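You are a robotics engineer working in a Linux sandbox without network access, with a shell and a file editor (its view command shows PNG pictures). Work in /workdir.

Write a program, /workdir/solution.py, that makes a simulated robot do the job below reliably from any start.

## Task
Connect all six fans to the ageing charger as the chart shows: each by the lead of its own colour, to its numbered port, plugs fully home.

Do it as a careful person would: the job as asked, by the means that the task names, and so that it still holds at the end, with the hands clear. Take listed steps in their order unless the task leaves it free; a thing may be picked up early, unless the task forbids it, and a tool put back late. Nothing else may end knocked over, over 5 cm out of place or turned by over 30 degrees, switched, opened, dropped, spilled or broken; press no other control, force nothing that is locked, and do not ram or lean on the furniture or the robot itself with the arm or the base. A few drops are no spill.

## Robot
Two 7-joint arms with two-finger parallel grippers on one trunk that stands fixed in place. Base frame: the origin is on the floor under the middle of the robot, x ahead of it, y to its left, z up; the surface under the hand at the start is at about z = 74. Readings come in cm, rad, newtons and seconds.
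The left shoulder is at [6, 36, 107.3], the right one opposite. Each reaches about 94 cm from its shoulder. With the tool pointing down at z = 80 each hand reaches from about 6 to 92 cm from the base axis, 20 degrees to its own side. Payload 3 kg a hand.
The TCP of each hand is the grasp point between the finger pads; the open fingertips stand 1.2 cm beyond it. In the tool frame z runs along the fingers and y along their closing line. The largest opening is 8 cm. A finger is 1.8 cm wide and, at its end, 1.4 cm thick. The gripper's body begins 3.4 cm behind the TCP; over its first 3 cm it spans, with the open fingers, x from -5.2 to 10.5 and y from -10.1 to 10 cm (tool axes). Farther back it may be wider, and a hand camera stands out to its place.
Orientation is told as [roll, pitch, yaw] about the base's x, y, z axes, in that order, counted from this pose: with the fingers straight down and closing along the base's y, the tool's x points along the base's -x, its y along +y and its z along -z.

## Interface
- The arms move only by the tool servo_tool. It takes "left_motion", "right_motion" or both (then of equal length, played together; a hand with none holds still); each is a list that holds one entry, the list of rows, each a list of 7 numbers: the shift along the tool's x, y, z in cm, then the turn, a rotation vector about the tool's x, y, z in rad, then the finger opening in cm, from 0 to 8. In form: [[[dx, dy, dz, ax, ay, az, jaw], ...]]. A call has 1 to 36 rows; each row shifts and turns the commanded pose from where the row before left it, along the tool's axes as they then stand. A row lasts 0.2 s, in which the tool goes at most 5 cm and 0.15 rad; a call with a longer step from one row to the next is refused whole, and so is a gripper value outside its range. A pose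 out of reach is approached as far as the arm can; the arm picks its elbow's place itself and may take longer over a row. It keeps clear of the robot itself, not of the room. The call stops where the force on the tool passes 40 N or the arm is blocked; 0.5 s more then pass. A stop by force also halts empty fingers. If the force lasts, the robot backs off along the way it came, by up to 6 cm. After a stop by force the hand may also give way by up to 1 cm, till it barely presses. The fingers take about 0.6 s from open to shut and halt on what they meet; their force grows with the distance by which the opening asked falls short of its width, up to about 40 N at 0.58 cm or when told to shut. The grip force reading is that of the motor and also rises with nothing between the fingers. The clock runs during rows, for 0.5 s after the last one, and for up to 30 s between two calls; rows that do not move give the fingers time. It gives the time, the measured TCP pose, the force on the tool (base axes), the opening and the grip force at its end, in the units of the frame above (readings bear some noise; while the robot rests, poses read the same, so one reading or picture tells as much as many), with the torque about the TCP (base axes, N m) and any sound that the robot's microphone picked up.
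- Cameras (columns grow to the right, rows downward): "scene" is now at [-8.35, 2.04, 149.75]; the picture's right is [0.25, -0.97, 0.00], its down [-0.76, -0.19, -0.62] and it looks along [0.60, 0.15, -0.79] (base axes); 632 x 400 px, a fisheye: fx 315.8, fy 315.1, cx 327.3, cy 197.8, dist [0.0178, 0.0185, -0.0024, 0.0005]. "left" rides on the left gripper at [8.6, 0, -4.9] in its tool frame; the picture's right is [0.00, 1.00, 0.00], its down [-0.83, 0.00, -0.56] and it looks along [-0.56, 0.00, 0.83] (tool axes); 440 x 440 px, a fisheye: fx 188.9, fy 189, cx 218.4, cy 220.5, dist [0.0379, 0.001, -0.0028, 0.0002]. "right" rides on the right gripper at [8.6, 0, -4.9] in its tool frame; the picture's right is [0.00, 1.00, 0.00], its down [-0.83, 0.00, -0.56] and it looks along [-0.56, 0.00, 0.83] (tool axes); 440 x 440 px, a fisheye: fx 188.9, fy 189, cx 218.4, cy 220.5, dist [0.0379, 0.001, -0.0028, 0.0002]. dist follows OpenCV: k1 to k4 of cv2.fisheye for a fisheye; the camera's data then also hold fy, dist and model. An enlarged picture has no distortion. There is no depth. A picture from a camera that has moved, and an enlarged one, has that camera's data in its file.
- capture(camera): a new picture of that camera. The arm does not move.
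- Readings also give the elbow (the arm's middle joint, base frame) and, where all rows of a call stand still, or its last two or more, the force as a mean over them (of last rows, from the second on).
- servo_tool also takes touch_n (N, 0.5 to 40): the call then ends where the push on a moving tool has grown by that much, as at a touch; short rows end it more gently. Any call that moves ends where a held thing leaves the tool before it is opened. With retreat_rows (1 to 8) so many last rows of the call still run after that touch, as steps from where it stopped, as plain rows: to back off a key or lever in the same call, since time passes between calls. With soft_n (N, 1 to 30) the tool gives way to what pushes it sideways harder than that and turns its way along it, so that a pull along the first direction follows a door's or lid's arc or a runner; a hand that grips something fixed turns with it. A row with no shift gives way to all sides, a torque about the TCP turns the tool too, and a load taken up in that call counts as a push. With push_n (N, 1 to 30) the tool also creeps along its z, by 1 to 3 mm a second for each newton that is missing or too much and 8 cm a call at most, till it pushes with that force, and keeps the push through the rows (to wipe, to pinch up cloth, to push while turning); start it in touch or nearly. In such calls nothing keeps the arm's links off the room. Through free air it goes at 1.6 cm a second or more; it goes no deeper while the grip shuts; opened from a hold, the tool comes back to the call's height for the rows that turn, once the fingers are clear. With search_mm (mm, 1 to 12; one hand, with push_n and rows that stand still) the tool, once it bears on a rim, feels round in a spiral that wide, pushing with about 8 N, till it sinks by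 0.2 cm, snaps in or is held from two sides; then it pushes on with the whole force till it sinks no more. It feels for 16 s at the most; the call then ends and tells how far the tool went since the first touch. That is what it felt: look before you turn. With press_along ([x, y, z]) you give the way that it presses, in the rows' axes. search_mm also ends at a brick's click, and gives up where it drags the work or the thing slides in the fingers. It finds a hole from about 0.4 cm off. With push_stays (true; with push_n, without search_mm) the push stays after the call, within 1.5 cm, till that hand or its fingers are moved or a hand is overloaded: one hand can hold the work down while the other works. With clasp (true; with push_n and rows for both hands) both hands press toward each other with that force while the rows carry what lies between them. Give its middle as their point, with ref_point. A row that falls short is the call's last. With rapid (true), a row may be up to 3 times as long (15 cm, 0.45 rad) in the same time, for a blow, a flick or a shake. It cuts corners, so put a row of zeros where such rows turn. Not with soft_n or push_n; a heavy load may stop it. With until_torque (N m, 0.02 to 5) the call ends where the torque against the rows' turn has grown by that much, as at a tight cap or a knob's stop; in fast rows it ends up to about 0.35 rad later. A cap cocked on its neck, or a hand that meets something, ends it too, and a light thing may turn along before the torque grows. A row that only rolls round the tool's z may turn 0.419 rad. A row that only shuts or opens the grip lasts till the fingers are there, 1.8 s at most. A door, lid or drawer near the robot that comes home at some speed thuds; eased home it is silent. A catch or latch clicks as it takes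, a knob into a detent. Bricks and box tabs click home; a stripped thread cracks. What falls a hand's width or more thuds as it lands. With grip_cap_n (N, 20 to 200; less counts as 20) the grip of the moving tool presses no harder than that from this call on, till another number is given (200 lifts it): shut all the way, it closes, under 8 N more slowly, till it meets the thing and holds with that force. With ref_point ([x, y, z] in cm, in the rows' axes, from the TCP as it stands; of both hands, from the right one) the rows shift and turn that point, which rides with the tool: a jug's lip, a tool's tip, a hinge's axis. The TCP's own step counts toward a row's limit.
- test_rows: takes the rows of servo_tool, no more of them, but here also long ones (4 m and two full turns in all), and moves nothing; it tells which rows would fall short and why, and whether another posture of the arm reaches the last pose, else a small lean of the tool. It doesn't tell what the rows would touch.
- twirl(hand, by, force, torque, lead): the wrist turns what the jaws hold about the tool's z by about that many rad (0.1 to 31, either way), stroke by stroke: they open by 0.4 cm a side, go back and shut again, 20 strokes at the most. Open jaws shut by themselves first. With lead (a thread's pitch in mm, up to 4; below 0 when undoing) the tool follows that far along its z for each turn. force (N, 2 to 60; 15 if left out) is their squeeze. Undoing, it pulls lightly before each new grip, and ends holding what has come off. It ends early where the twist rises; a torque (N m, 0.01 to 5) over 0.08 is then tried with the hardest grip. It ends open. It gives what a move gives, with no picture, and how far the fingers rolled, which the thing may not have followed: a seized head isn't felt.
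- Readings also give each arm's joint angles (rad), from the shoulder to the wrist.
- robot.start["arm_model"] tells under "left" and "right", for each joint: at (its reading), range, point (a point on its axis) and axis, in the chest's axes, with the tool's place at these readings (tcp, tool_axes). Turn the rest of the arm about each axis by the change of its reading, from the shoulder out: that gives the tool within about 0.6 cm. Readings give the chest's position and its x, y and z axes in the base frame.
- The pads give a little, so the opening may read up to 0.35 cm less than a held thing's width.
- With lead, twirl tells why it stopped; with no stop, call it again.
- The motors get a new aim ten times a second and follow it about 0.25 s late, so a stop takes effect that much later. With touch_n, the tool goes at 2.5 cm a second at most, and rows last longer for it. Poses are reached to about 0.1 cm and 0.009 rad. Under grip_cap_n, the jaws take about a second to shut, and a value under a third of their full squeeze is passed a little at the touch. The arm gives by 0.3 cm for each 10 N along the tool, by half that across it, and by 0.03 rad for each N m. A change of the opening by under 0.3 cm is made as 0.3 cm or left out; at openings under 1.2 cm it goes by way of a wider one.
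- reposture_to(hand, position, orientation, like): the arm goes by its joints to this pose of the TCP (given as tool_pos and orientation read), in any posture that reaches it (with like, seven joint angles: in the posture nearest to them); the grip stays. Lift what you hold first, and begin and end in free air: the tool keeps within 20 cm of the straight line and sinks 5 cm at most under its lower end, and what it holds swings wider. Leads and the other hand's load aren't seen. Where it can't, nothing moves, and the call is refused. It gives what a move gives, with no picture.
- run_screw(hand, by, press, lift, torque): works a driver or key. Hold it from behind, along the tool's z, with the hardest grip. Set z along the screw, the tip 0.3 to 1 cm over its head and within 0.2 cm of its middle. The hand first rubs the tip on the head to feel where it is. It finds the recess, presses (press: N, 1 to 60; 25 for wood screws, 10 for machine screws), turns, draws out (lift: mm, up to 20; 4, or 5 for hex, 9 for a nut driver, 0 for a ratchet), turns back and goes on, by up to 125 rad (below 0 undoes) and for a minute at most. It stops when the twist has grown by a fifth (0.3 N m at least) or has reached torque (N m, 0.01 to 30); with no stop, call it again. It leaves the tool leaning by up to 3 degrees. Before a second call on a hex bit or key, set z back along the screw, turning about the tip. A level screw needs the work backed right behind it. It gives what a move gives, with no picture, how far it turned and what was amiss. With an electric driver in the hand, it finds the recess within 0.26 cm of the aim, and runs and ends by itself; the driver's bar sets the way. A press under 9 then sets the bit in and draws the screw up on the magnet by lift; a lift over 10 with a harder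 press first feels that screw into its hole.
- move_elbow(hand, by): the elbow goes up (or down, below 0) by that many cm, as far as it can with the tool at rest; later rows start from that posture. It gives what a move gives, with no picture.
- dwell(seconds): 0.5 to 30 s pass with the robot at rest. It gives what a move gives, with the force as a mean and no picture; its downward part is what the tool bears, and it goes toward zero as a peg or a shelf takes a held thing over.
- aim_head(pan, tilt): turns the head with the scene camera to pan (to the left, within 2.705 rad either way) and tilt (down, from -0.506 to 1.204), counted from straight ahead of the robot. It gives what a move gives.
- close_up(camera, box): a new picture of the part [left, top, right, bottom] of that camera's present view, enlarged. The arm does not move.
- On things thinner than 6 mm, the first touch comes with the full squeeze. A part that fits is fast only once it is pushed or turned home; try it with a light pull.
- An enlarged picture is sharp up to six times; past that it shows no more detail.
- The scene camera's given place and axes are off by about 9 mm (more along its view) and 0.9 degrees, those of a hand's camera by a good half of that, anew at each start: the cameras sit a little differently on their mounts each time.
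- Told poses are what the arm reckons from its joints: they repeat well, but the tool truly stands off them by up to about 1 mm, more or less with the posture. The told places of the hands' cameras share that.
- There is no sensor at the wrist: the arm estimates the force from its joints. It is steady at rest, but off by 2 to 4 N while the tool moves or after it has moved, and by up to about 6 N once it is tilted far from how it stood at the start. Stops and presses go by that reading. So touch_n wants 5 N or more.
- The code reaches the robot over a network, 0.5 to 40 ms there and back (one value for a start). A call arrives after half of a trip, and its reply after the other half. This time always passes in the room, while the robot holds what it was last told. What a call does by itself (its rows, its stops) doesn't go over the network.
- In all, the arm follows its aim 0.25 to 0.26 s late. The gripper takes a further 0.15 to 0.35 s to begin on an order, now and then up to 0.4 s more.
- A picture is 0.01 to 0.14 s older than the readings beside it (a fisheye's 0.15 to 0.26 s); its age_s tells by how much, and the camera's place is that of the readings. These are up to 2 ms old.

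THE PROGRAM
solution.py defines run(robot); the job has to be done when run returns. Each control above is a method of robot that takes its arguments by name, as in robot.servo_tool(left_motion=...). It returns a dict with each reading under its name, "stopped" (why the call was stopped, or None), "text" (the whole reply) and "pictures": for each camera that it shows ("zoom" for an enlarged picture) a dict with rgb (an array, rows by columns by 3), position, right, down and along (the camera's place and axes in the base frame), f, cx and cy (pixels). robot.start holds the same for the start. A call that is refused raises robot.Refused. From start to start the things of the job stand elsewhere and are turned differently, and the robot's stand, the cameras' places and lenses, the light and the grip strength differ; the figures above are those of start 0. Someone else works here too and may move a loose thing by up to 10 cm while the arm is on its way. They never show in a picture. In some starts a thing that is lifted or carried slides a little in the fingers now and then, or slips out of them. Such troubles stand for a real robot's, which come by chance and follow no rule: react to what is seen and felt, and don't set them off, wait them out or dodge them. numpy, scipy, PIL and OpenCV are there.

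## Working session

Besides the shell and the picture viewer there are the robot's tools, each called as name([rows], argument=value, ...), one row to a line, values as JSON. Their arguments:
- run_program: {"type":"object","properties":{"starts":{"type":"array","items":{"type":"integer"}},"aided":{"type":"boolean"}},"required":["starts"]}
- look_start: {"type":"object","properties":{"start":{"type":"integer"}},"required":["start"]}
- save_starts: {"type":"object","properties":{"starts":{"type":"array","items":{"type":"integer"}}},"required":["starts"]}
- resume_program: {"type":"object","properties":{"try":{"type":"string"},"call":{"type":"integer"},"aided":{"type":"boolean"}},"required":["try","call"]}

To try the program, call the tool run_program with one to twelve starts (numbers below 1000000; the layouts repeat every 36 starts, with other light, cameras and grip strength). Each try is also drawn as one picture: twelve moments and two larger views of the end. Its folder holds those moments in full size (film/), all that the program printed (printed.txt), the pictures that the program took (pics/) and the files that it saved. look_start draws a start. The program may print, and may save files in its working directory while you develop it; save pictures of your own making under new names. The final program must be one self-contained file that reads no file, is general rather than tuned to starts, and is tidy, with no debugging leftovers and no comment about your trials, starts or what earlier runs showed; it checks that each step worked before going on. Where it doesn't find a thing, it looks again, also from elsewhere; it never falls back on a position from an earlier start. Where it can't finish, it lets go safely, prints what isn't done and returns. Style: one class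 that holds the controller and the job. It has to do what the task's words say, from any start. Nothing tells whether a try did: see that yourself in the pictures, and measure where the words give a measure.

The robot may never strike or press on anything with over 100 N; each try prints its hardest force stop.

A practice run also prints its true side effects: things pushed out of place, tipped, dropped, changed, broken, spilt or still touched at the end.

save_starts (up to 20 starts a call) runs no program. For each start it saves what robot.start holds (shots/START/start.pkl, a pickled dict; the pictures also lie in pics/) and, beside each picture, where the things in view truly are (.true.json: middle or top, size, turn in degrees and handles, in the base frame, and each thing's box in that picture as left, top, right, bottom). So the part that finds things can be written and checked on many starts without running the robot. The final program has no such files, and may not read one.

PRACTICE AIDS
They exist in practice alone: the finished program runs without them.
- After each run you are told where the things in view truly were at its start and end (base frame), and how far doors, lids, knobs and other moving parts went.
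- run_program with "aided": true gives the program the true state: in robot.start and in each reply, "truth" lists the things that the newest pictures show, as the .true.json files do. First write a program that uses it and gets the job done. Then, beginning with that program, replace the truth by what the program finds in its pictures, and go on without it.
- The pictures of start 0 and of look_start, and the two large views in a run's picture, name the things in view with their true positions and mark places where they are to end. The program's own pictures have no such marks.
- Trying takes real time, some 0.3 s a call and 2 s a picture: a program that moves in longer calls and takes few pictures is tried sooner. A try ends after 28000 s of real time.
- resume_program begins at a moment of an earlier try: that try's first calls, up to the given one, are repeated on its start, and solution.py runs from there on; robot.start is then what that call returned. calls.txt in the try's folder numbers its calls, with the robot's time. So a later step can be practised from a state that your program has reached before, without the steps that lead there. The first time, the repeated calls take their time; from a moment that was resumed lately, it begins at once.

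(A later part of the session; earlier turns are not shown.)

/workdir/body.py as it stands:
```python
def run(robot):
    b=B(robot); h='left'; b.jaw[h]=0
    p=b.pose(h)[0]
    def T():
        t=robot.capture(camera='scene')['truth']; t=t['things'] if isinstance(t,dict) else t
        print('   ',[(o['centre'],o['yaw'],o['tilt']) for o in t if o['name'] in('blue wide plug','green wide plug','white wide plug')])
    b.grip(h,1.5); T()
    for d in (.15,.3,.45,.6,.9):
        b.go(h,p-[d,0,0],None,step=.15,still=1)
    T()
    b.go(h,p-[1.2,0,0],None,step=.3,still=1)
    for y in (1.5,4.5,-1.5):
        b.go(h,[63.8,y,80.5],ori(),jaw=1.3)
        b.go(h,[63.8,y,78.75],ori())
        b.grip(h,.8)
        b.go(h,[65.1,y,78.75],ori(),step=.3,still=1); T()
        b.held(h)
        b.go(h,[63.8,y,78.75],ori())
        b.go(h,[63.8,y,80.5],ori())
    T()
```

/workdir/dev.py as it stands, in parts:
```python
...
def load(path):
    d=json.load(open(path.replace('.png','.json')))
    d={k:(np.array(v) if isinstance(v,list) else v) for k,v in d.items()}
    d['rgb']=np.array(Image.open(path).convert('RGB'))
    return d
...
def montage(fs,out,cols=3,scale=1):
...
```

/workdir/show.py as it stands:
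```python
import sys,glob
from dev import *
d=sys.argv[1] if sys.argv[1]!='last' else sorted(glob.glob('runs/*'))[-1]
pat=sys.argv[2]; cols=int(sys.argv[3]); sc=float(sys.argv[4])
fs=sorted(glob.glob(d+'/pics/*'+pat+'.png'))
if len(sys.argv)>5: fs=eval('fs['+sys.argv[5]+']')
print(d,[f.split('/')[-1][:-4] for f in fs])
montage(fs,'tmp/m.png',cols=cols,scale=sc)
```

```bash
cd /workdir; python3 show.py last zoom 5 .75 -3:; cat $(ls -d runs/* | tail -1)/printed.txt | cut -c1-150 | head -10
```

```text
runs/011_start0 ['156_zoom', '165_zoom', '173_zoom']
115.3 left [64.74, 1.5, 78.85] [0.0, 0.01, -0.003] F [-3.6, 0.6, 0.9] M [0.05, -0.14, -0.02] w 1.55 11.5  
    [([66.7, 1.5, 78.0], -90.0, 91), ([66.7, 4.7, 78.0], -96.0, 91), ([66.7, -1.7, 78.0], -83.0, 91)]
117.0 left [64.74, 1.51, 78.9] [0.0, 0.012, -0.003] F [0.3, 0.4, 0.0] M [0.03, -0.12, 0.0] w 1.5 40.1 stopped in row 3 (left hand): the held thing lef
118.1 left [64.74, 1.51, 78.89] [0.0, 0.007, -0.002] F [4.5, 0.2, 0.7] M [0.0, -0.15, -0.01] w 1.5 40.0  
119.2 left [64.69, 1.53, 78.88] [0.0, 0.007, -0.005] F [7.7, -1.8, 0.2] M [0.0, -0.18, -0.08] w 1.5 39.9  
120.1 left [64.56, 1.53, 78.92] [0.0, 0.009, -0.005] F [8.9, -1.9, -1.0] M [-0.04, -0.1, -0.1] w 1.5 40.2  
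121.4 left [63.94, 1.46, 78.91] [0.0, 0.01, -0.003] F [0.3, 0.1, 0.2] M [-0.01, -0.04, -0.02] w 1.5 39.7  {'heard': 'pop'}
    [([65.9, 1.5, 78.0], -90.0, 90), ([66.7, 4.7, 78.0], -95.0, 91), ([66.7, -1.7, 78.0], -83.0, 91)]
122.5 left [63.69, 1.47, 78.87] [0.002, 0.01, -0.003] F [-0.1, 0.3, 0.0] M [-0.12, -0.1, -0.06] w 1.5 40.2  
123.7 left [63.84, 1.53, 80.51] [0.004, 0.001, -0.004] F [-1.0, -0.7, -0.3] M [0.06, 0.01, -0.17] w 1.55 14.2  
```

View /workdir/tmp/m.png

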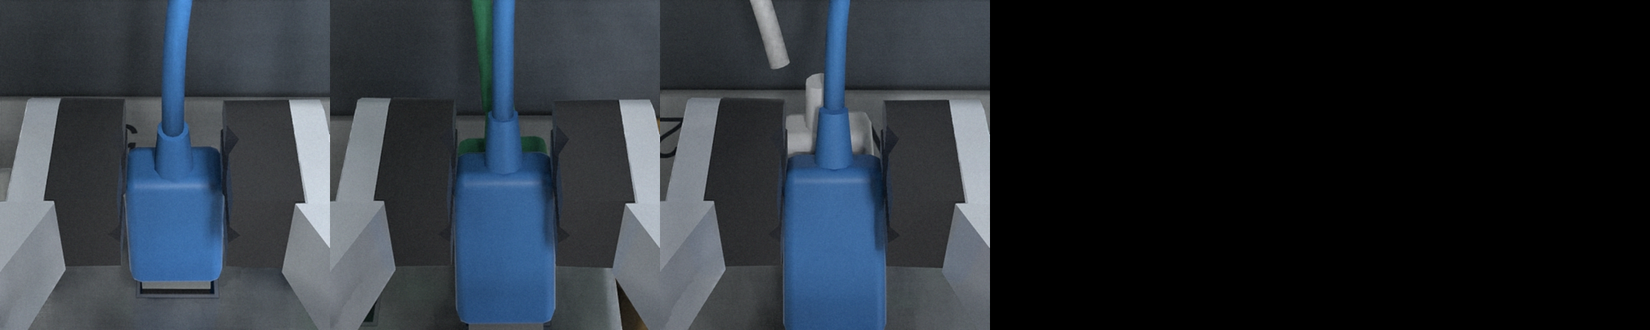

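```bash
cd /workdir; sed -i 's/b.grip(h,1.5); T()/b.grip(h,1.82); T()/; s/for d in (.15,.3,.45,.6,.9):/for d in (.9,):/' body.py; cat base.py body.py > solution.py
```

```text
(no output)
```

resume_program(try="runs/010_start0", call=117, aided=true)

```text
start 0: the program ran to its end; ended at 137 s after 30 calls; force stops 0; side effects: none; picture: runs/012_start0/film.png
truly, at the start (base frame, cm): blue charge lead middle [46.4, 25.7, 74.2]; blue wide plug middle [60.2, 24.0, 74.4], turned -89.0 degrees; blue narrow plug middle [60.1, 28.0, 74.4], turned -89.0 degrees; yellow charge lead middle [46.9, 14.4, 74.2]; yellow wide plug middle [60.6, 11.9, 74.4], turned -92.0 degrees; yellow narrow plug middle [60.7, 15.9, 74.4], turned -92.0 degrees; green charge lead middle [44.9, -6.9, 74.3]; green wide plug middle [58.5, -1.9, 74.4], turned -66.0 degrees; green narrow plug middle [54.9, 1.6, 74.4], turned -70.0 degrees; purple charge lead middle [45.9, -8.0, 74.3]; purple wide plug middle [59.6, -7.9, 74.4], turned -85.0 degrees; purple narrow plug middle [59.4, -11.3, 74.4], turned -97.0 degrees; white charge lead middle [49.9, -28.9, 74.2]; white wide plug middle [60.7, -20.1, 74.4], turned -57.0 degrees; white narrow plug middle [62.8, -23.5, 74.4], turned -57.0 degrees; pink charge lead middle [42.7, -33.2, 74.4]
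truly, at the end (base frame, cm): blue charge lead middle [52.4, 10.7, 75.1]; blue wide plug middle [66.7, 1.5, 78.0], turned -90.0 degrees; blue narrow plug middle [60.3, 27.2, 74.4], turned -34.0 degrees; yellow charge lead middle [46.9, 14.4, 74.2]; yellow wide plug middle [60.6, 11.9, 74.4], turned -92.0 degrees; yellow narrow plug middle [60.7, 15.9, 74.4], turned -92.0 degrees; green charge lead middle [50.3, -0.8, 75.1]; green wide plug middle [66.7, 4.5, 77.9], turned -90.0 degrees; green narrow plug middle [55.5, 2.8, 74.4], turned -104.0 degrees; purple charge lead middle [46.1, -7.4, 74.3]; purple wide plug middle [59.6, -7.9, 74.4], turned -86.0 degrees; purple narrow plug middle [59.5, -11.1, 74.4], turned -108.0 degrees; white charge lead middle [54.4, -17.1, 75.0]; white wide plug middle [66.7, -1.5, 77.9], turned -90.0 degrees; white narrow plug middle [62.9, -23.5, 74.4], turned -54.0 degrees; pink charge lead middle [42.4, -31.6, 74.3]
.6, 78.0], -93.0, 90), ([66.7, -1.6, 78.0], -88.0, 90)]
118.3 left [63.55, 1.48, 78.99] [0.0, 0.005, -0.002] F [1.1, 0.1, 0.3] M [-0.02, 0.11, 0.1] w 1.8 0.0  
119.6 left [63.7, 1.52, 80.62] [0.0, -0.002, 0.005] F [-0.5, -0.6, -0.8] M [0.05, -0.07, -0.05] w 1.3 0.0  
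120.3 left [63.77, 1.51, 78.88] [0.0, -0.002, 0.005] F [-1.1, 0.2, 0.2] M [-0.13, -0.05, -0.01] w 1.3 0.1  
121.4 left [63.77, 1.51, 78.87] [0.0, -0.002, 0.005] F [-1.1, 0.5, 0.0] M [-0.1, -0.07, -0.03] w 0.8 0.0  
123.1 left [64.53, 1.51, 78.75] [0.004, 0.007, 0.003] F [-15.2, 2.8, 1.7] M [-0.33, -0.2, 0.0] w 0.82 0.7  
    [([66.8, 1.5, 77.9], -89.0, 92), ([66.7, 4.6, 78.0], -93.0, 90), ([66.7, -1.6, 78.0], -88.0, 90)]
124.0 left [63.73, 1.52, 78.89] [0.0, -0.002, 0.005] F [1.6, 0.7, 0.6] M [-0.03, 0.22, 0.08] w 0.8 0.0  
124.8 left [63.7, 1.5, 80.57] [0.0, -0.002, 0.005] F [0.2, 0.1, -0.4] M [0.13, 0.0, -0.05] w 0.8 0.0  
126.0 left [63.67, 4.51, 80.59] [0.0, -0.002, 0.005] F [-1.0, -0.9, 0.7] M [0.16, -0.1, -0.1] w 1.3 0.1  
126.7 left [63.7, 4.51, 78.9] [0.0, -0.002, 0.005] F [0.4, 1.4, 0.3] M [-0.12, -0.16, -0.02] w 1.3 0.0  
127.8 left [63.69, 4.5, 78.85] [0.0, 0.0, 0.005] F [0.5, 1.4, 0.6] M [-0.14, -0.08, -0.09] w 0.82 0.0  
129.5 left [64.52, 4.44, 78.69] [0.003, 0.009, 0.004] F [-13.8, 0.9, 2.0] M [0.1, -0.19, -0.06] w 0.82 0.0  
    [([66.7, 1.5, 78.0], -90.0, 91), ([66.7, 4.5, 77.9], -90.0, 93), ([66.7, -1.6, 78.0], -88.0, 90)]
130.3 left [63.73, 4.55, 78.83] [0.0, -0.001, 0.005] F [-0.4, 0.2, -1.0] M [0.1, -0.07, -0.06] w 0.82 0.1  
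131.1 left [63.75, 4.51, 80.61] [0.0, 0.0, 0.005] F [-1.0, -0.6, 0.0] M [-0.01, -0.07, 0.03] w 0.82 0.1  
132.0 left [63.76, -1.51, 80.63] [0.003, 0.0, 0.005] F [-0.7, 0.9, 0.1] M [-0.05, 0.04, -0.21] w 1.32 0.0  
132.7 left [63.76, -1.5, 78.94] [0.0, -0.002, 0.005] F [-0.8, -0.1, 0.6] M [0.1, -0.19, 0.01] w 1.32 0.2  
133.8 left [63.75, -1.51, 78.82] [0.0, -0.002, 0.005] F [-1.7, -1.0, 0.2] M [0.23, -0.22, 0.01] w 0.85 0.1  
135.5 left [64.52, -1.47, 78.74] [0.003, 0.007, 0.005] F [-15.1, 3.1, 2.6] M [-0.08, -0.02, 0.06] w 0.85 0.6  
    [([66.7, 1.5, 78.0], -90.0, 91), ([66.7, 4.5, 77.9], -90.0, 92), ([66.7, -1.5, 77.9], -89.0, 94)]
136.3 left [63.69, -1.48, 78.84] [0.0, -0.002, 0.005] F [0.7, -0.2, -0.8] M [0.02, 0.13, -0.05] w 0.85 0.1  
137.0 left [63.71, -1.47, 80.61] [0.0, -0.002, 0.005] F [-0.3, 0.7, -1.4] M [-0.06, -0.06, -0.04] w 0.85 0.2  
    [([66.7, 1.5, 78.0], -90.0, 91), ([66.7, 4.5, 77.9], -90.0, 92), ([66.7, -1.5, 77.9], -90.0, 92)]
```

```bash
cd /workdir; python3 show.py last zoom 5 .75 -3:; cat $(ls -d runs/* | tail -1)/printed.txt | cut -c1-150 | head -8
```

```text
runs/012_start0 ['151_zoom', '159_zoom', '167_zoom']
115.2 left [64.81, 1.49, 78.83] [0.0, 0.007, -0.002] F [-2.3, 0.2, 0.7] M [0.0, -0.16, -0.02] w 1.75 0.1  
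    [([66.7, 1.5, 78.0], -90.0, 92), ([66.7, 4.5, 78.0], -92.0, 90), ([66.7, -1.6, 78.0], -88.0, 91)]
117.2 left [63.83, 1.5, 78.98] [0.0, 0.005, -0.002] F [0.9, -0.5, 0.3] M [0.12, 0.01, 0.03] w 1.8 0.0  
    [([66.7, 1.5, 78.0], -90.0, 92), ([66.7, 4.6, 78.0], -93.0, 90), ([66.7, -1.6, 78.0], -88.0, 90)]
118.3 left [63.55, 1.48, 78.99] [0.0, 0.005, -0.002] F [1.1, 0.1, 0.3] M [-0.02, 0.11, 0.1] w 1.8 0.0  
119.6 left [63.7, 1.52, 80.62] [0.0, -0.002, 0.005] F [-0.5, -0.6, -0.8] M [0.05, -0.07, -0.05] w 1.3 0.0  
120.3 left [63.77, 1.51, 78.88] [0.0, -0.002, 0.005] F [-1.1, 0.2, 0.2] M [-0.13, -0.05, -0.01] w 1.3 0.1  
121.4 left [63.77, 1.51, 78.87] [0.0, -0.002, 0.005] F [-1.1, 0.5, 0.0] M [-0.1, -0.07, -0.03] w 0.8 0.0  
```

View /workdir/tmp/m.png

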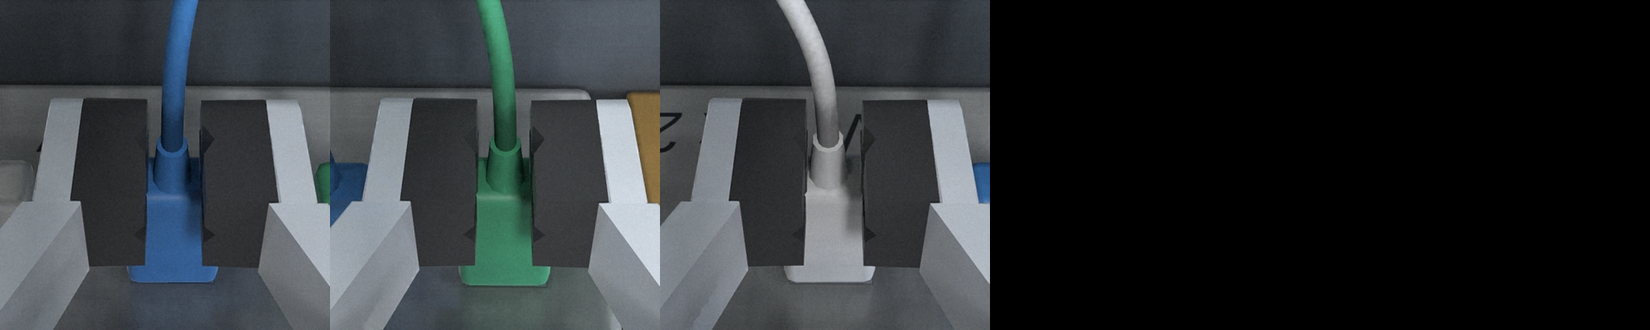

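```bash
cd /workdir; python3 -c "
import json,pickle,numpy as np
for s in range(18):
    T={}
    for c in ('scene','left','right'):
        for o in json.load(open(f'shots/{s}/pics/000_{c}.true.json'))['things']: T[o['name']]=o
    d=pickle.load(open(f'shots/{s}/start.pkl','rb'))
    P=[o for n,o in T.items() if 'plug' in n]
    c=np.array([o['centre'] for o in P])
    print(s,len(P),'x',c[:,0].min(),c[:,0].max(),'y',c[:,1].min(),c[:,1].max(),'z',c[:,2].min(),c[:,2].max(),'yaw',min(o['yaw'] for o in P)+90,max(o['yaw'] for o in P)+90,'tilt',min(o['tilt'] for o in P),max(o['tilt'] for o in P),'top',max(o['foot_top_z'][1] for o in P),d['chest position'][2],d['head pan, tilt'],[n for n in T if 'plug' not in n and 'lead' not in n])
"
python3 -c "
from dev import *
montage([f'shots/{i}/pics/000_scene.png' for i in range(9,18)],'tmp/m.png',cols=3,scale=.8)"
```

```text
0 10 x 54.9 62.8 y -23.5 28.0 z 74.4 74.4 yaw -7.0 33.0 tilt 90 90 top 74.9 107.3 [0.248, 0.908] []
1 10 x 52.0 62.1 y -17.7 17.9 z 74.4 74.4 yaw -24.0 23.0 tilt 90 90 top 74.8 107.31 [0.0, 0.773] []
2 10 x 58.4 68.4 y -28.0 10.9 z 74.4 74.4 yaw -29.0 26.0 tilt 90 90 top 74.9 107.29 [-0.061, 0.88] []
3 10 x 65.1 72.6 y -26.5 17.2 z 74.4 74.4 yaw -19.0 29.0 tilt 90 90 top 74.9 107.29 [-0.239, 0.782] []
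4 10 x 51.0 57.2 y -17.1 29.4 z 74.4 74.4 yaw -18.0 24.0 tilt 90 90 top 74.8 107.31 [-0.178, 0.97] []
5 10 x 51.5 57.3 y -25.0 16.6 z 74.4 74.4 yaw -34.0 13.0 tilt 89 90 top 74.9 107.3 [-0.644, 1.115] []
6 10 x 50.1 58.1 y -14.8 28.0 z 74.4 74.5 yaw -10.0 17.0 tilt 87 90 top 75.0 107.3 [-0.344, 0.592] []
7 10 x 53.6 63.5 y -22.2 24.1 z 74.4 74.4 yaw -15.0 15.0 tilt 87 90 top 74.9 107.29 [-0.483, 1.108] []
8 10 x 59.0 68.4 y -33.3 12.3 z 74.4 74.5 yaw -22.0 14.0 tilt 87 90 top 75.0 107.29 [0.093, 0.791] []
9 10 x 63.5 68.5 y -11.1 36.5 z 74.4 74.4 yaw -15.0 4.0 tilt 90 90 top 74.8 107.28 [-0.086, 0.963] []
10 10 x 55.1 58.8 y -21.8 17.5 z 74.4 74.4 yaw -26.0 30.0 tilt 90 90 top 74.8 107.32 [-0.356, 0.71] []
11 10 x 53.5 62.4 y -15.2 28.3 z 74.4 74.4 yaw -28.0 -3.0 tilt 90 90 top 74.8 107.29 [-0.396, 0.927] []
12 10 x 54.8 63.6 y -17.8 29.1 z 74.4 74.4 yaw -32.0 22.0 tilt 87 90 top 74.9 107.29 [-0.12, 0.574] []
13 10 x 64.9 71.5 y -15.6 32.9 z 74.4 74.4 yaw -30.0 21.0 tilt 89 90 top 74.8 107.31 [0.038, 0.852] []
14 10 x 57.0 62.1 y -29.7 12.7 z 74.4 74.4 yaw -8.0 16.0 tilt 86 90 top 74.9 107.29 [-0.623, 0.874] []
15 10 x 62.7 71.2 y -23.4 20.4 z 74.4 74.4 yaw -15.0 7.0 tilt 90 90 top 74.8 107.3 [-0.063, 0.873] []
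16 10 x 57.7 61.3 y -27.6 20.6 z 74.4 74.4 yaw -19.0 22.0 tilt 87 90 top 74.9 107.28 [0.075, 0.93] []
17 10 x 49.1 62.8 y -16.0 26.3 z 74.4 74.4 yaw -35.0 24.0 tilt 88 90 top 74.8 107.3 [-0.304, 1.197] []
```

View /workdir/tmp/m.png

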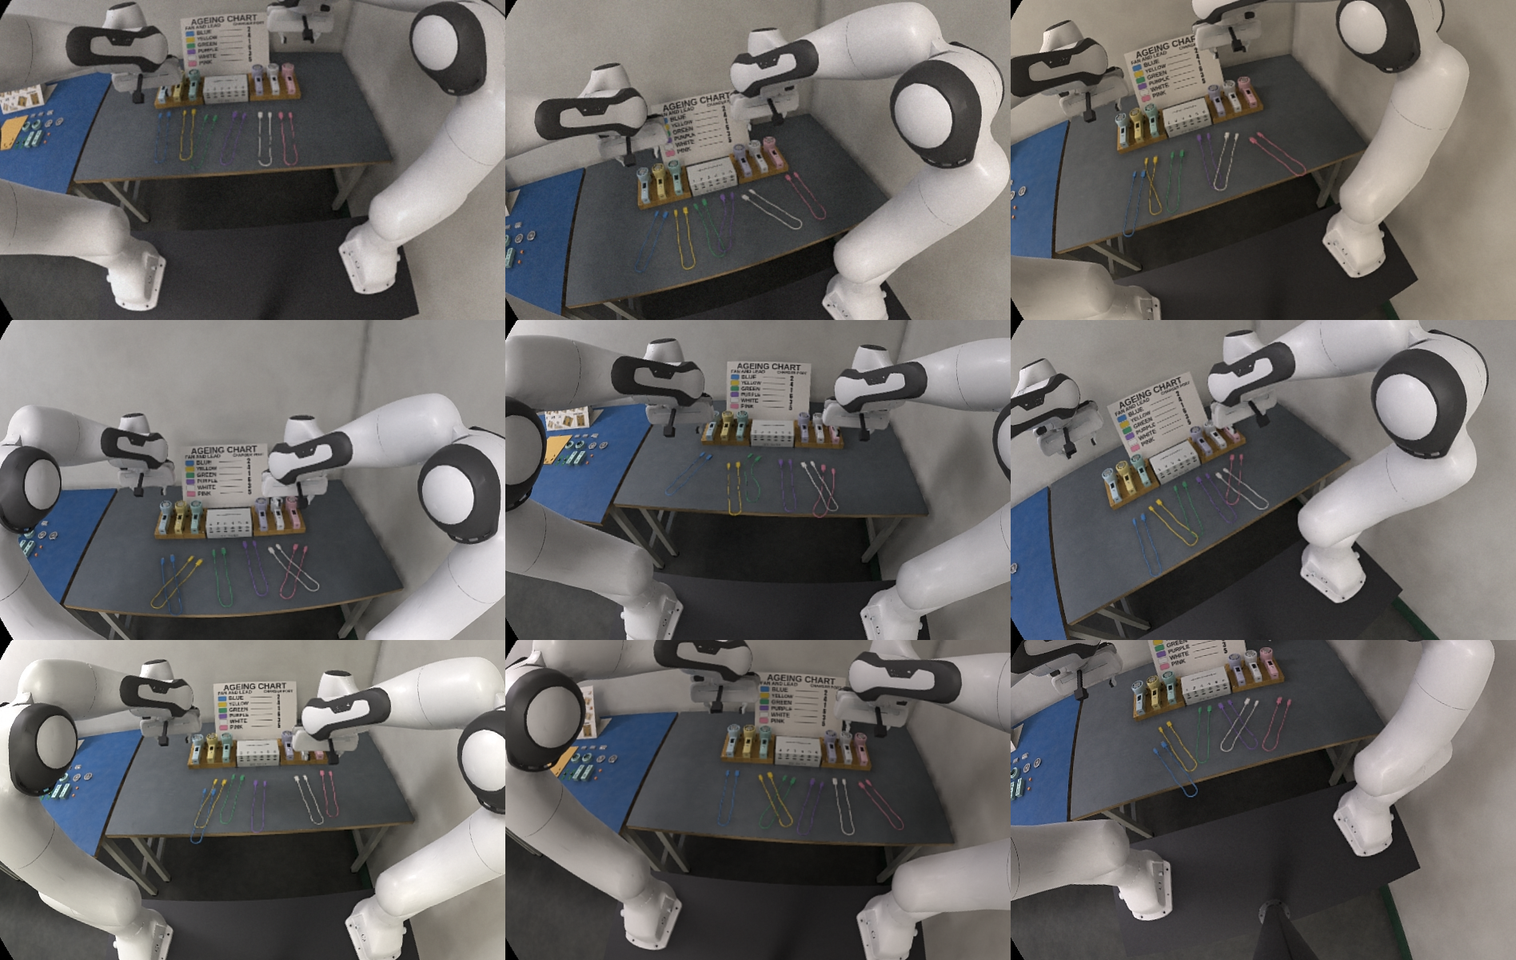

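```bash
cd /workdir; df -h . | tail -1; du -sh runs; mkdir -p src; cat > src/00_head.py <<'EOF'
"""Connects six fans to the ageing charger, as the chart behind it shows.

Lengths are in cm. Poses are 4 x 4 matrices with x ahead, y to the left and z up:
the bench's origin lies on the table under the middle of the charger's face, a hand's at its
TCP, a port's in its mouth and a plug's in the middle of its body, with x toward the metal.
"""
import itertools

import cv2
import numpy as np
from scipy import ndimage
from scipy.optimize import least_squares, linear_sum_assignment
from scipy.spatial.transform import Rotation

HANDS = ("left", "right")
SIDE = {"left": 1, "right": -1}
TOOL_AXES = np.diag([-1.0, 1.0, -1.0])
TABLE_Z = 74.0
FINGER_TIP, FINGER_WIDTH, FINGER_THICKNESS = 1.2, 1.8, 1.5
PORT_PITCH = 3.0
PORT_HEIGHT = {"wide": 4.0, "narrow": 5.0}
PORT_SIZE = {"wide": (1.33, 0.58), "narrow": (0.96, 0.38)}


def pose(x=0.0, y=0.0, z=0.0, roll=0.0, pitch=0.0, yaw=0.0):
    matrix = np.eye(4)
    matrix[:3, :3] = Rotation.from_euler("xyz", [roll, pitch, yaw]).as_matrix()
    matrix[:3, 3] = x, y, z
    return matrix


def angles(matrix):
    return Rotation.from_matrix(matrix[:3, :3]).as_euler("xyz")


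def placed(matrix, points):
    return np.asarray(points, float) @ matrix[:3, :3].T + matrix[:3, 3]


def inverse(matrix):
    return np.linalg.inv(matrix)


def grid(*axes):
    return np.stack(np.meshgrid(*axes, indexing="ij"), -1)

EOF
cat > src/10_arms.py <<'EOF'

class ChargerJob:
    def __init__(self, robot):
        self.robot = robot
        self.state = robot.start
        self.aim = {hand: self.hand_pose(hand) for hand in HANDS}
        self.jaw = {hand: 8.0 for hand in HANDS}
        self.sounds = ""
        self.lens = {hand: robot.start["pictures"][hand] for hand in HANDS}
        self.mount = {hand: inverse(self.aim[hand]) @ self.told_pose(self.lens[hand]) for hand in HANDS}
        self.mount_error = {camera: np.eye(4) for camera in HANDS + ("scene",)}
        self.bench = None
        self.benches = {}
        self.fans = {}
        self.chart = {}
        self.active = None

    # ---------------------------------------------------------------- arms

    def call(self, control, **arguments):
        self.state = getattr(self.robot, control)(**arguments)
        self.sounds += f" {self.state.get('heard') or ''}"
        return self.state["stopped"]

    def hand_pose(self, hand):
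        return pose(*self.state[hand + "_tool_pos"], *self.state[hand + "_orientation"])

    def force(self, hand):
        return np.array(self.state[hand + "_ft_force"])

    def rows(self, hand, targets, step, turn):
        here, rows = self.aim[hand].copy(), []
        for target in targets:
            shift = target[:3, 3] - here[:3, 3]
            spin = Rotation.from_matrix(here[:3, :3].T @ target[:3, :3]).as_rotvec()
            count = int(max(1, np.ceil(np.linalg.norm(shift) / step), np.ceil(np.linalg.norm(spin) / turn)))
            axes = here[:3, :3]
            for _ in range(count):
                rows.append([*(TOOL_AXES @ axes.T @ shift / count), *(TOOL_AXES @ spin / count), self.jaw[hand]])
                axes = axes @ Rotation.from_rotvec(spin / count).as_matrix()
            here = target
        return [[float(value) for value in row] for row in rows]

    def move(self, hand, *targets, jaw=None, step=4.8, turn=0.145, settle=0, **options):
        """Moves through the poses; returns why it was stopped, or None."""
        if jaw is not None:
            self.jaw[hand] = float(np.clip(jaw, 0, 8))
        rows = self.rows(hand, targets, step, turn) + [[0.0] * 6 + [self.jaw[hand]]] * settle
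        for first in range(0, len(rows), 36):
            stopped = self.call("servo_tool", **{hand + "_motion": [rows[first:first + 36]]}, **options)
            if stopped:
                self.aim[hand] = self.hand_pose(hand)
                return stopped
        if targets:
            self.aim[hand] = targets[-1]
        return None

    def set_jaw(self, hand, opening):
        self.move(hand, jaw=opening, settle=1)
        return self.state[hand + "_grip_width"]

    def raised(self, hand, height):
        """The hand's present aim, lifted to at least that height over the table."""
        target = self.aim[hand].copy()
        target[2, 3] = max(target[2, 3], TABLE_Z + height)
        return target

    def park(self, hand):
        self.move(hand, self.raised(hand, 17), pose(44, 47 * SIDE[hand], TABLE_Z + 26))
        if self.active == hand:
            self.active = None

    def use(self, hand):
        if self.active not in (None, hand):
            self.park(self.active)
        self.active = hand
        self.bench = self.benches.get(hand, self.bench)

    # ---------------------------------------------------------------- cameras

    @staticmethod
    def told_pose(picture):
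        matrix = np.eye(4)
        axes = np.array([picture["right"], picture["down"], picture["along"]], float).T
        matrix[:3, :3] = Rotation.from_matrix(axes).as_matrix()
        matrix[:3, 3] = picture["position"]
        return matrix

    def as_view(self, camera, picture):
        view = dict(picture, camera=camera, told=self.told_pose(picture))
        view["pose"] = view["told"] @ self.mount_error[camera]
        if camera in HANDS:
            view["hand"] = view["told"] @ inverse(self.mount[camera])
        return view

    def capture(self, camera):
        return self.as_view(camera, self.robot.capture(camera=camera)["pictures"][camera])

    def close_up(self, camera, points, whole=None):
        """An enlarged view of the part of the room that holds these points."""
        if whole is None:
            whole = dict(self.lens[camera], pose=self.hand_pose(camera) @ self.mount[camera] @ self.mount_error[camera])
        pixels = self.project(whole, np.reshape(points, (-1, 3)))
        size = np.array(whole["rgb"].shape[1::-1])
        low = np.clip(np.floor(pixels.min(0)), 0, size - 24)
        high = np.clip(np.ceil(pixels.max(0)), low + 23, size - 1)
        reply = self.robot.close_up(camera=camera, box=[int(value) for value in (*low, *high)])
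        return self.as_view(camera, reply["pictures"]["zoom"])

    @staticmethod
    def project(view, points):
        local = (np.asarray(points, float) - view["pose"][:3, 3]) @ view["pose"][:3, :3]
        if view.get("model") == "fisheye":
            across = np.maximum(np.linalg.norm(local[..., :2], axis=-1), 1e-9)
            angle = np.arctan2(across, local[..., 2])
            scale = angle * np.polyval([*view["dist"][::-1], 1], angle ** 2) / across
        else:
            scale = 1 / np.maximum(local[..., 2], 1e-3)
        return local[..., :2] * scale[..., None] * [view["f"], view.get("fy", view["f"])] + [view["cx"], view["cy"]]

    @staticmethod
    def on_plane(view, pixels, point, normal):
        """Where the rays through these pixels of an enlarged view meet a plane."""
        pixels = np.asarray(pixels, float)
        local = np.concatenate([(pixels - [view["cx"], view["cy"]]) / view["f"], np.ones_like(pixels[..., :1])], -1)
        rays, origin = local @ view["pose"][:3, :3].T, view["pose"][:3, 3]
        return origin + rays * (((point - origin) @ normal) / (rays @ normal))[..., None]

    @staticmethod
    def sample(image, pixels, outside=0.0):
        pixels = np.asarray(pixels, np.float32)
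        flat = pixels.reshape(-1, pixels.shape[-2], 2)
        values = cv2.remap(image, flat[..., 0], flat[..., 1], cv2.INTER_LINEAR, borderValue=(outside,) * 3)
        return values.reshape(pixels.shape[:-1] + image.shape[2:])

    def seen_at(self, view, points, image=None, outside=0.0):
        image = view["rgb"].astype(np.float32) if image is None else image
        return self.sample(image, self.project(view, points), outside)

    @staticmethod
    def box(frame, xs, ys, zs):
        return placed(frame, grid(xs, ys, zs).reshape(-1, 3))
EOF
cat > src/20_survey.py <<'EOF'

    # ---------------------------------------------------------------- the bench

    def find_racks(self, view):
        """The bench's rough pose, from the two wooden racks either side of the charger."""
        xs, ys, cell = np.arange(25, 115, 0.5), np.arange(-70, 70, 0.5), 0.5
        rgb = self.seen_at(view, grid(xs, ys, [TABLE_Z + 3.0])[:, :, 0]) + 4
        red, green, blue = np.moveaxis(rgb, -1, 0)
        wood = ((blue < 0.52 * red) & (green < 0.8 * red) & (green > 0.5 * red)).astype(np.float32)
        offsets = grid(np.arange(-25, 25.1, cell), np.arange(-45, 45.1, cell), [0.0])[:, :, 0]
        best = (0.0, None)
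        for yaw in np.radians(np.arange(-24, 25, 2)):
            ahead, aside, _ = np.moveaxis(np.abs(placed(pose(x=-4.5) @ pose(yaw=-yaw), offsets)), -1, 0)
            racks = (ahead < 7.5) & (aside > 10.5) & (aside < 32.5)
            around = (ahead < 12) & (aside < 37) & ~racks
            template = (racks / racks.sum() - around / around.sum()).astype(np.float32)
            score = cv2.filter2D(wood, -1, template, borderType=cv2.BORDER_CONSTANT)
            i, j = np.unravel_index(score.argmax(), score.shape)
            if score[i, j] > best[0]:
                best = (score[i, j], pose(xs[i], ys[j], TABLE_Z, yaw=yaw))
        self.score = best[0]
        return best[1] if best[0] > 0.2 else None
EOF
cat > build.sh <<'EOF'
#!/bin/bash
# build.sh [tail]  -> job.py (always) and solution.py (job.py + tail)
cd /workdir; cat src/*.py > job.py; cat job.py ${1:+$1} > solution.py
EOF
chmod +x build.sh; ./build.sh; python3 -c "
import pickle,time,numpy as np
from job import *
np.set_printoptions(precision=2,suppress=True)
class R: pass
for s in range(18):
    r=R(); r.start=pickle.load(open(f'shots/{s}/start.pkl','rb')); j=ChargerJob(r)
    t=time.time(); b=j.find_racks(j.as_view('scene',r.start['pictures']['scene']))
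    print(s,round(j.score,2),b[:3,3],np.degrees(angles(b)[2]).round(),round(time.time()-t,2),j.mount['left'][:3,3],j.mount['right'][:3,3],j.lens['left']['f'],j.lens['right']['f'],r.start['pictures']['scene']['position'])
"
```

```text
/dev/vda        252G  1.5G   80G   2% /
100M	runs
0 0.33 [70. -3. 74.] 0.0 0.07 [-8.64 -0.06  4.86] [-8.61  0.06  4.92] 188.9 188.9 [ -8.35   2.04 149.75]
1 0.28 [69.5 -6.  74. ] 0.0 0.07 [-8.61  0.06  4.86] [-8.54 -0.04  4.9 ] 188.9 188.9 [ -7.29   0.   150.91]
2 0.41 [74.5 -8.  74. ] 0.0 0.07 [-8.61 -0.01  4.87] [-8.6   0.06  4.92] 188.9 188.9 [ -7.93  -0.51 149.98]Traceback (most recent call last):
  File "<string>", line 9, in <module>
    print(s,round(j.score,2),b[:3,3],np.degrees(angles(b)[2]).round(),round(time.time()-t,2),j.mount['left'][:3,3],j.mount['right'][:3,3],j.lens['left']['f'],j.lens['right']['f'],r.start['pictures']['scene']['position'])
                             ~^^^^^^
TypeError: 'NoneType' object is not subscriptable
```

```bash
cd /workdir && ls && cat src/00_head.py src/10_arms.py src/20_survey.py && cat build.sh
```

```text
ba0.py
base.py
body.py
build.sh
dev.py
job.py
pics
runs
shots
show.py
solution.py
src
start0
tmp
"""Connects six fans to the ageing charger, as the chart behind it shows.

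Lengths are in cm. Poses are 4 x 4 matrices with x ahead, y to the left and z up:
the bench's origin lies on the table under the middle of the charger's face, a hand's at its
TCP, a port's in its mouth and a plug's in the middle of its body, with x toward the metal.
"""
import itertools

import cv2
import numpy as np
from scipy import ndimage
from scipy.optimize import least_squares, linear_sum_assignment
from scipy.spatial.transform import Rotation

HANDS = ("left", "right")
SIDE = {"left": 1, "right": -1}
TOOL_AXES = np.diag([-1.0, 1.0, -1.0])
TABLE_Z = 74.0
FINGER_TIP, FINGER_WIDTH, FINGER_THICKNESS = 1.2, 1.8, 1.5
PORT_PITCH = 3.0
PORT_HEIGHT = {"wide": 4.0, "narrow": 5.0}
PORT_SIZE = {"wide": (1.33, 0.58), "narrow": (0.96, 0.38)}


def pose(x=0.0, y=0.0, z=0.0, roll=0.0, pitch=0.0, yaw=0.0):
    matrix = np.eye(4)
    matrix[:3, :3] = Rotation.from_euler("xyz", [roll, pitch, yaw]).as_matrix()
    matrix[:3, 3] = x, y, z
    return matrix


def angles(matrix):
    return Rotation.from_matrix(matrix[:3, :3]).as_euler("xyz")


def placed(matrix, points):
    return np.asarray(points, float) @ matrix[:3, :3].T + matrix[:3, 3]


def inverse(matrix):
    return np.linalg.inv(matrix)


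def grid(*axes):
    return np.stack(np.meshgrid(*axes, indexing="ij"), -1)


class ChargerJob:
    def __init__(self, robot):
        self.robot = robot
        self.state = robot.start
        self.aim = {hand: self.hand_pose(hand) for hand in HANDS}
        self.jaw = {hand: 8.0 for hand in HANDS}
        self.sounds = ""
        self.lens = {hand: robot.start["pictures"][hand] for hand in HANDS}
        self.mount = {hand: inverse(self.aim[hand]) @ self.told_pose(self.lens[hand]) for hand in HANDS}
        self.mount_error = {camera: np.eye(4) for camera in HANDS + ("scene",)}
        self.bench = None
        self.benches = {}
        self.fans = {}
        self.chart = {}
        self.active = None

    # ---------------------------------------------------------------- arms

    def call(self, control, **arguments):
        self.state = getattr(self.robot, control)(**arguments)
        self.sounds += f" {self.state.get('heard') or ''}"
        return self.state["stopped"]

    def hand_pose(self, hand):
        return pose(*self.state[hand + "_tool_pos"], *self.state[hand + "_orientation"])

    def force(self, hand):
        return np.array(self.state[hand + "_ft_force"])

    def rows(self, hand, targets, step, turn):
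        here, rows = self.aim[hand].copy(), []
        for target in targets:
            shift = target[:3, 3] - here[:3, 3]
            spin = Rotation.from_matrix(here[:3, :3].T @ target[:3, :3]).as_rotvec()
            count = int(max(1, np.ceil(np.linalg.norm(shift) / step), np.ceil(np.linalg.norm(spin) / turn)))
            axes = here[:3, :3]
            for _ in range(count):
                rows.append([*(TOOL_AXES @ axes.T @ shift / count), *(TOOL_AXES @ spin / count), self.jaw[hand]])
                axes = axes @ Rotation.from_rotvec(spin / count).as_matrix()
            here = target
        return [[float(value) for value in row] for row in rows]

    def move(self, hand, *targets, jaw=None, step=4.8, turn=0.145, settle=0, **options):
        """Moves through the poses; returns why it was stopped, or None."""
        if jaw is not None:
            self.jaw[hand] = float(np.clip(jaw, 0, 8))
        rows = self.rows(hand, targets, step, turn) + [[0.0] * 6 + [self.jaw[hand]]] * settle
        for first in range(0, len(rows), 36):
            stopped = self.call("servo_tool", **{hand + "_motion": [rows[first:first + 36]]}, **options)
            if stopped:
                self.aim[hand] = self.hand_pose(hand)
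                return stopped
        if targets:
            self.aim[hand] = targets[-1]
        return None

    def set_jaw(self, hand, opening):
        self.move(hand, jaw=opening, settle=1)
        return self.state[hand + "_grip_width"]

    def raised(self, hand, height):
        """The hand's present aim, lifted to at least that height over the table."""
        target = self.aim[hand].copy()
        target[2, 3] = max(target[2, 3], TABLE_Z + height)
        return target

    def park(self, hand):
        self.move(hand, self.raised(hand, 17), pose(44, 47 * SIDE[hand], TABLE_Z + 26))
        if self.active == hand:
            self.active = None

    def use(self, hand):
        if self.active not in (None, hand):
            self.park(self.active)
        self.active = hand
        self.bench = self.benches.get(hand, self.bench)

    # ---------------------------------------------------------------- cameras

    @staticmethod
    def told_pose(picture):
        matrix = np.eye(4)
        axes = np.array([picture["right"], picture["down"], picture["along"]], float).T
        matrix[:3, :3] = Rotation.from_matrix(axes).as_matrix()
        matrix[:3, 3] = picture["position"]
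        return matrix

    def as_view(self, camera, picture):
        view = dict(picture, camera=camera, told=self.told_pose(picture))
        view["pose"] = view["told"] @ self.mount_error[camera]
        if camera in HANDS:
            view["hand"] = view["told"] @ inverse(self.mount[camera])
        return view

    def capture(self, camera):
        return self.as_view(camera, self.robot.capture(camera=camera)["pictures"][camera])

    def close_up(self, camera, points, whole=None):
        """An enlarged view of the part of the room that holds these points."""
        if whole is None:
            whole = dict(self.lens[camera], pose=self.hand_pose(camera) @ self.mount[camera] @ self.mount_error[camera])
        pixels = self.project(whole, np.reshape(points, (-1, 3)))
        size = np.array(whole["rgb"].shape[1::-1])
        low = np.clip(np.floor(pixels.min(0)), 0, size - 24)
        high = np.clip(np.ceil(pixels.max(0)), low + 23, size - 1)
        reply = self.robot.close_up(camera=camera, box=[int(value) for value in (*low, *high)])
        return self.as_view(camera, reply["pictures"]["zoom"])

    @staticmethod
    def project(view, points):
        local = (np.asarray(points, float) - view["pose"][:3, 3]) @ view["pose"][:3, :3]
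        if view.get("model") == "fisheye":
            across = np.maximum(np.linalg.norm(local[..., :2], axis=-1), 1e-9)
            angle = np.arctan2(across, local[..., 2])
            scale = angle * np.polyval([*view["dist"][::-1], 1], angle ** 2) / across
        else:
            scale = 1 / np.maximum(local[..., 2], 1e-3)
        return local[..., :2] * scale[..., None] * [view["f"], view.get("fy", view["f"])] + [view["cx"], view["cy"]]

    @staticmethod
    def on_plane(view, pixels, point, normal):
        """Where the rays through these pixels of an enlarged view meet a plane."""
        pixels = np.asarray(pixels, float)
        local = np.concatenate([(pixels - [view["cx"], view["cy"]]) / view["f"], np.ones_like(pixels[..., :1])], -1)
        rays, origin = local @ view["pose"][:3, :3].T, view["pose"][:3, 3]
        return origin + rays * (((point - origin) @ normal) / (rays @ normal))[..., None]

    @staticmethod
    def sample(image, pixels, outside=0.0):
        pixels = np.asarray(pixels, np.float32)
        flat = pixels.reshape(-1, pixels.shape[-2], 2)
        values = cv2.remap(image, flat[..., 0], flat[..., 1], cv2.INTER_LINEAR, borderValue=(outside,) * 3)
        return values.reshape(pixels.shape[:-1] + image.shape[2:])

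    def seen_at(self, view, points, image=None, outside=0.0):
        image = view["rgb"].astype(np.float32) if image is None else image
        return self.sample(image, self.project(view, points), outside)

    @staticmethod
    def box(frame, xs, ys, zs):
        return placed(frame, grid(xs, ys, zs).reshape(-1, 3))

    # ---------------------------------------------------------------- the bench

    def find_racks(self, view):
        """The bench's rough pose, from the two wooden racks either side of the charger."""
        xs, ys, cell = np.arange(25, 115, 0.5), np.arange(-70, 70, 0.5), 0.5
        rgb = self.seen_at(view, grid(xs, ys, [TABLE_Z + 3.0])[:, :, 0]) + 4
        red, green, blue = np.moveaxis(rgb, -1, 0)
        wood = ((blue < 0.52 * red) & (green < 0.8 * red) & (green > 0.5 * red)).astype(np.float32)
        offsets = grid(np.arange(-25, 25.1, cell), np.arange(-45, 45.1, cell), [0.0])[:, :, 0]
        best = (0.0, None)
        for yaw in np.radians(np.arange(-24, 25, 2)):
            ahead, aside, _ = np.moveaxis(np.abs(placed(pose(x=-4.5) @ pose(yaw=-yaw), offsets)), -1, 0)
            racks = (ahead < 7.5) & (aside > 10.5) & (aside < 32.5)
            around = (ahead < 12) & (aside < 37) & ~racks
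            template = (racks / racks.sum() - around / around.sum()).astype(np.float32)
            score = cv2.filter2D(wood, -1, template, borderType=cv2.BORDER_CONSTANT)
            i, j = np.unravel_index(score.argmax(), score.shape)
            if score[i, j] > best[0]:
                best = (score[i, j], pose(xs[i], ys[j], TABLE_Z, yaw=yaw))
        self.score = best[0]
        return best[1] if best[0] > 0.2 else None
#!/bin/bash
# build.sh [tail]  -> job.py (always) and solution.py (job.py + tail)
cd /workdir; cat src/*.py > job.py; cat job.py ${1:+$1} > solution.py
```

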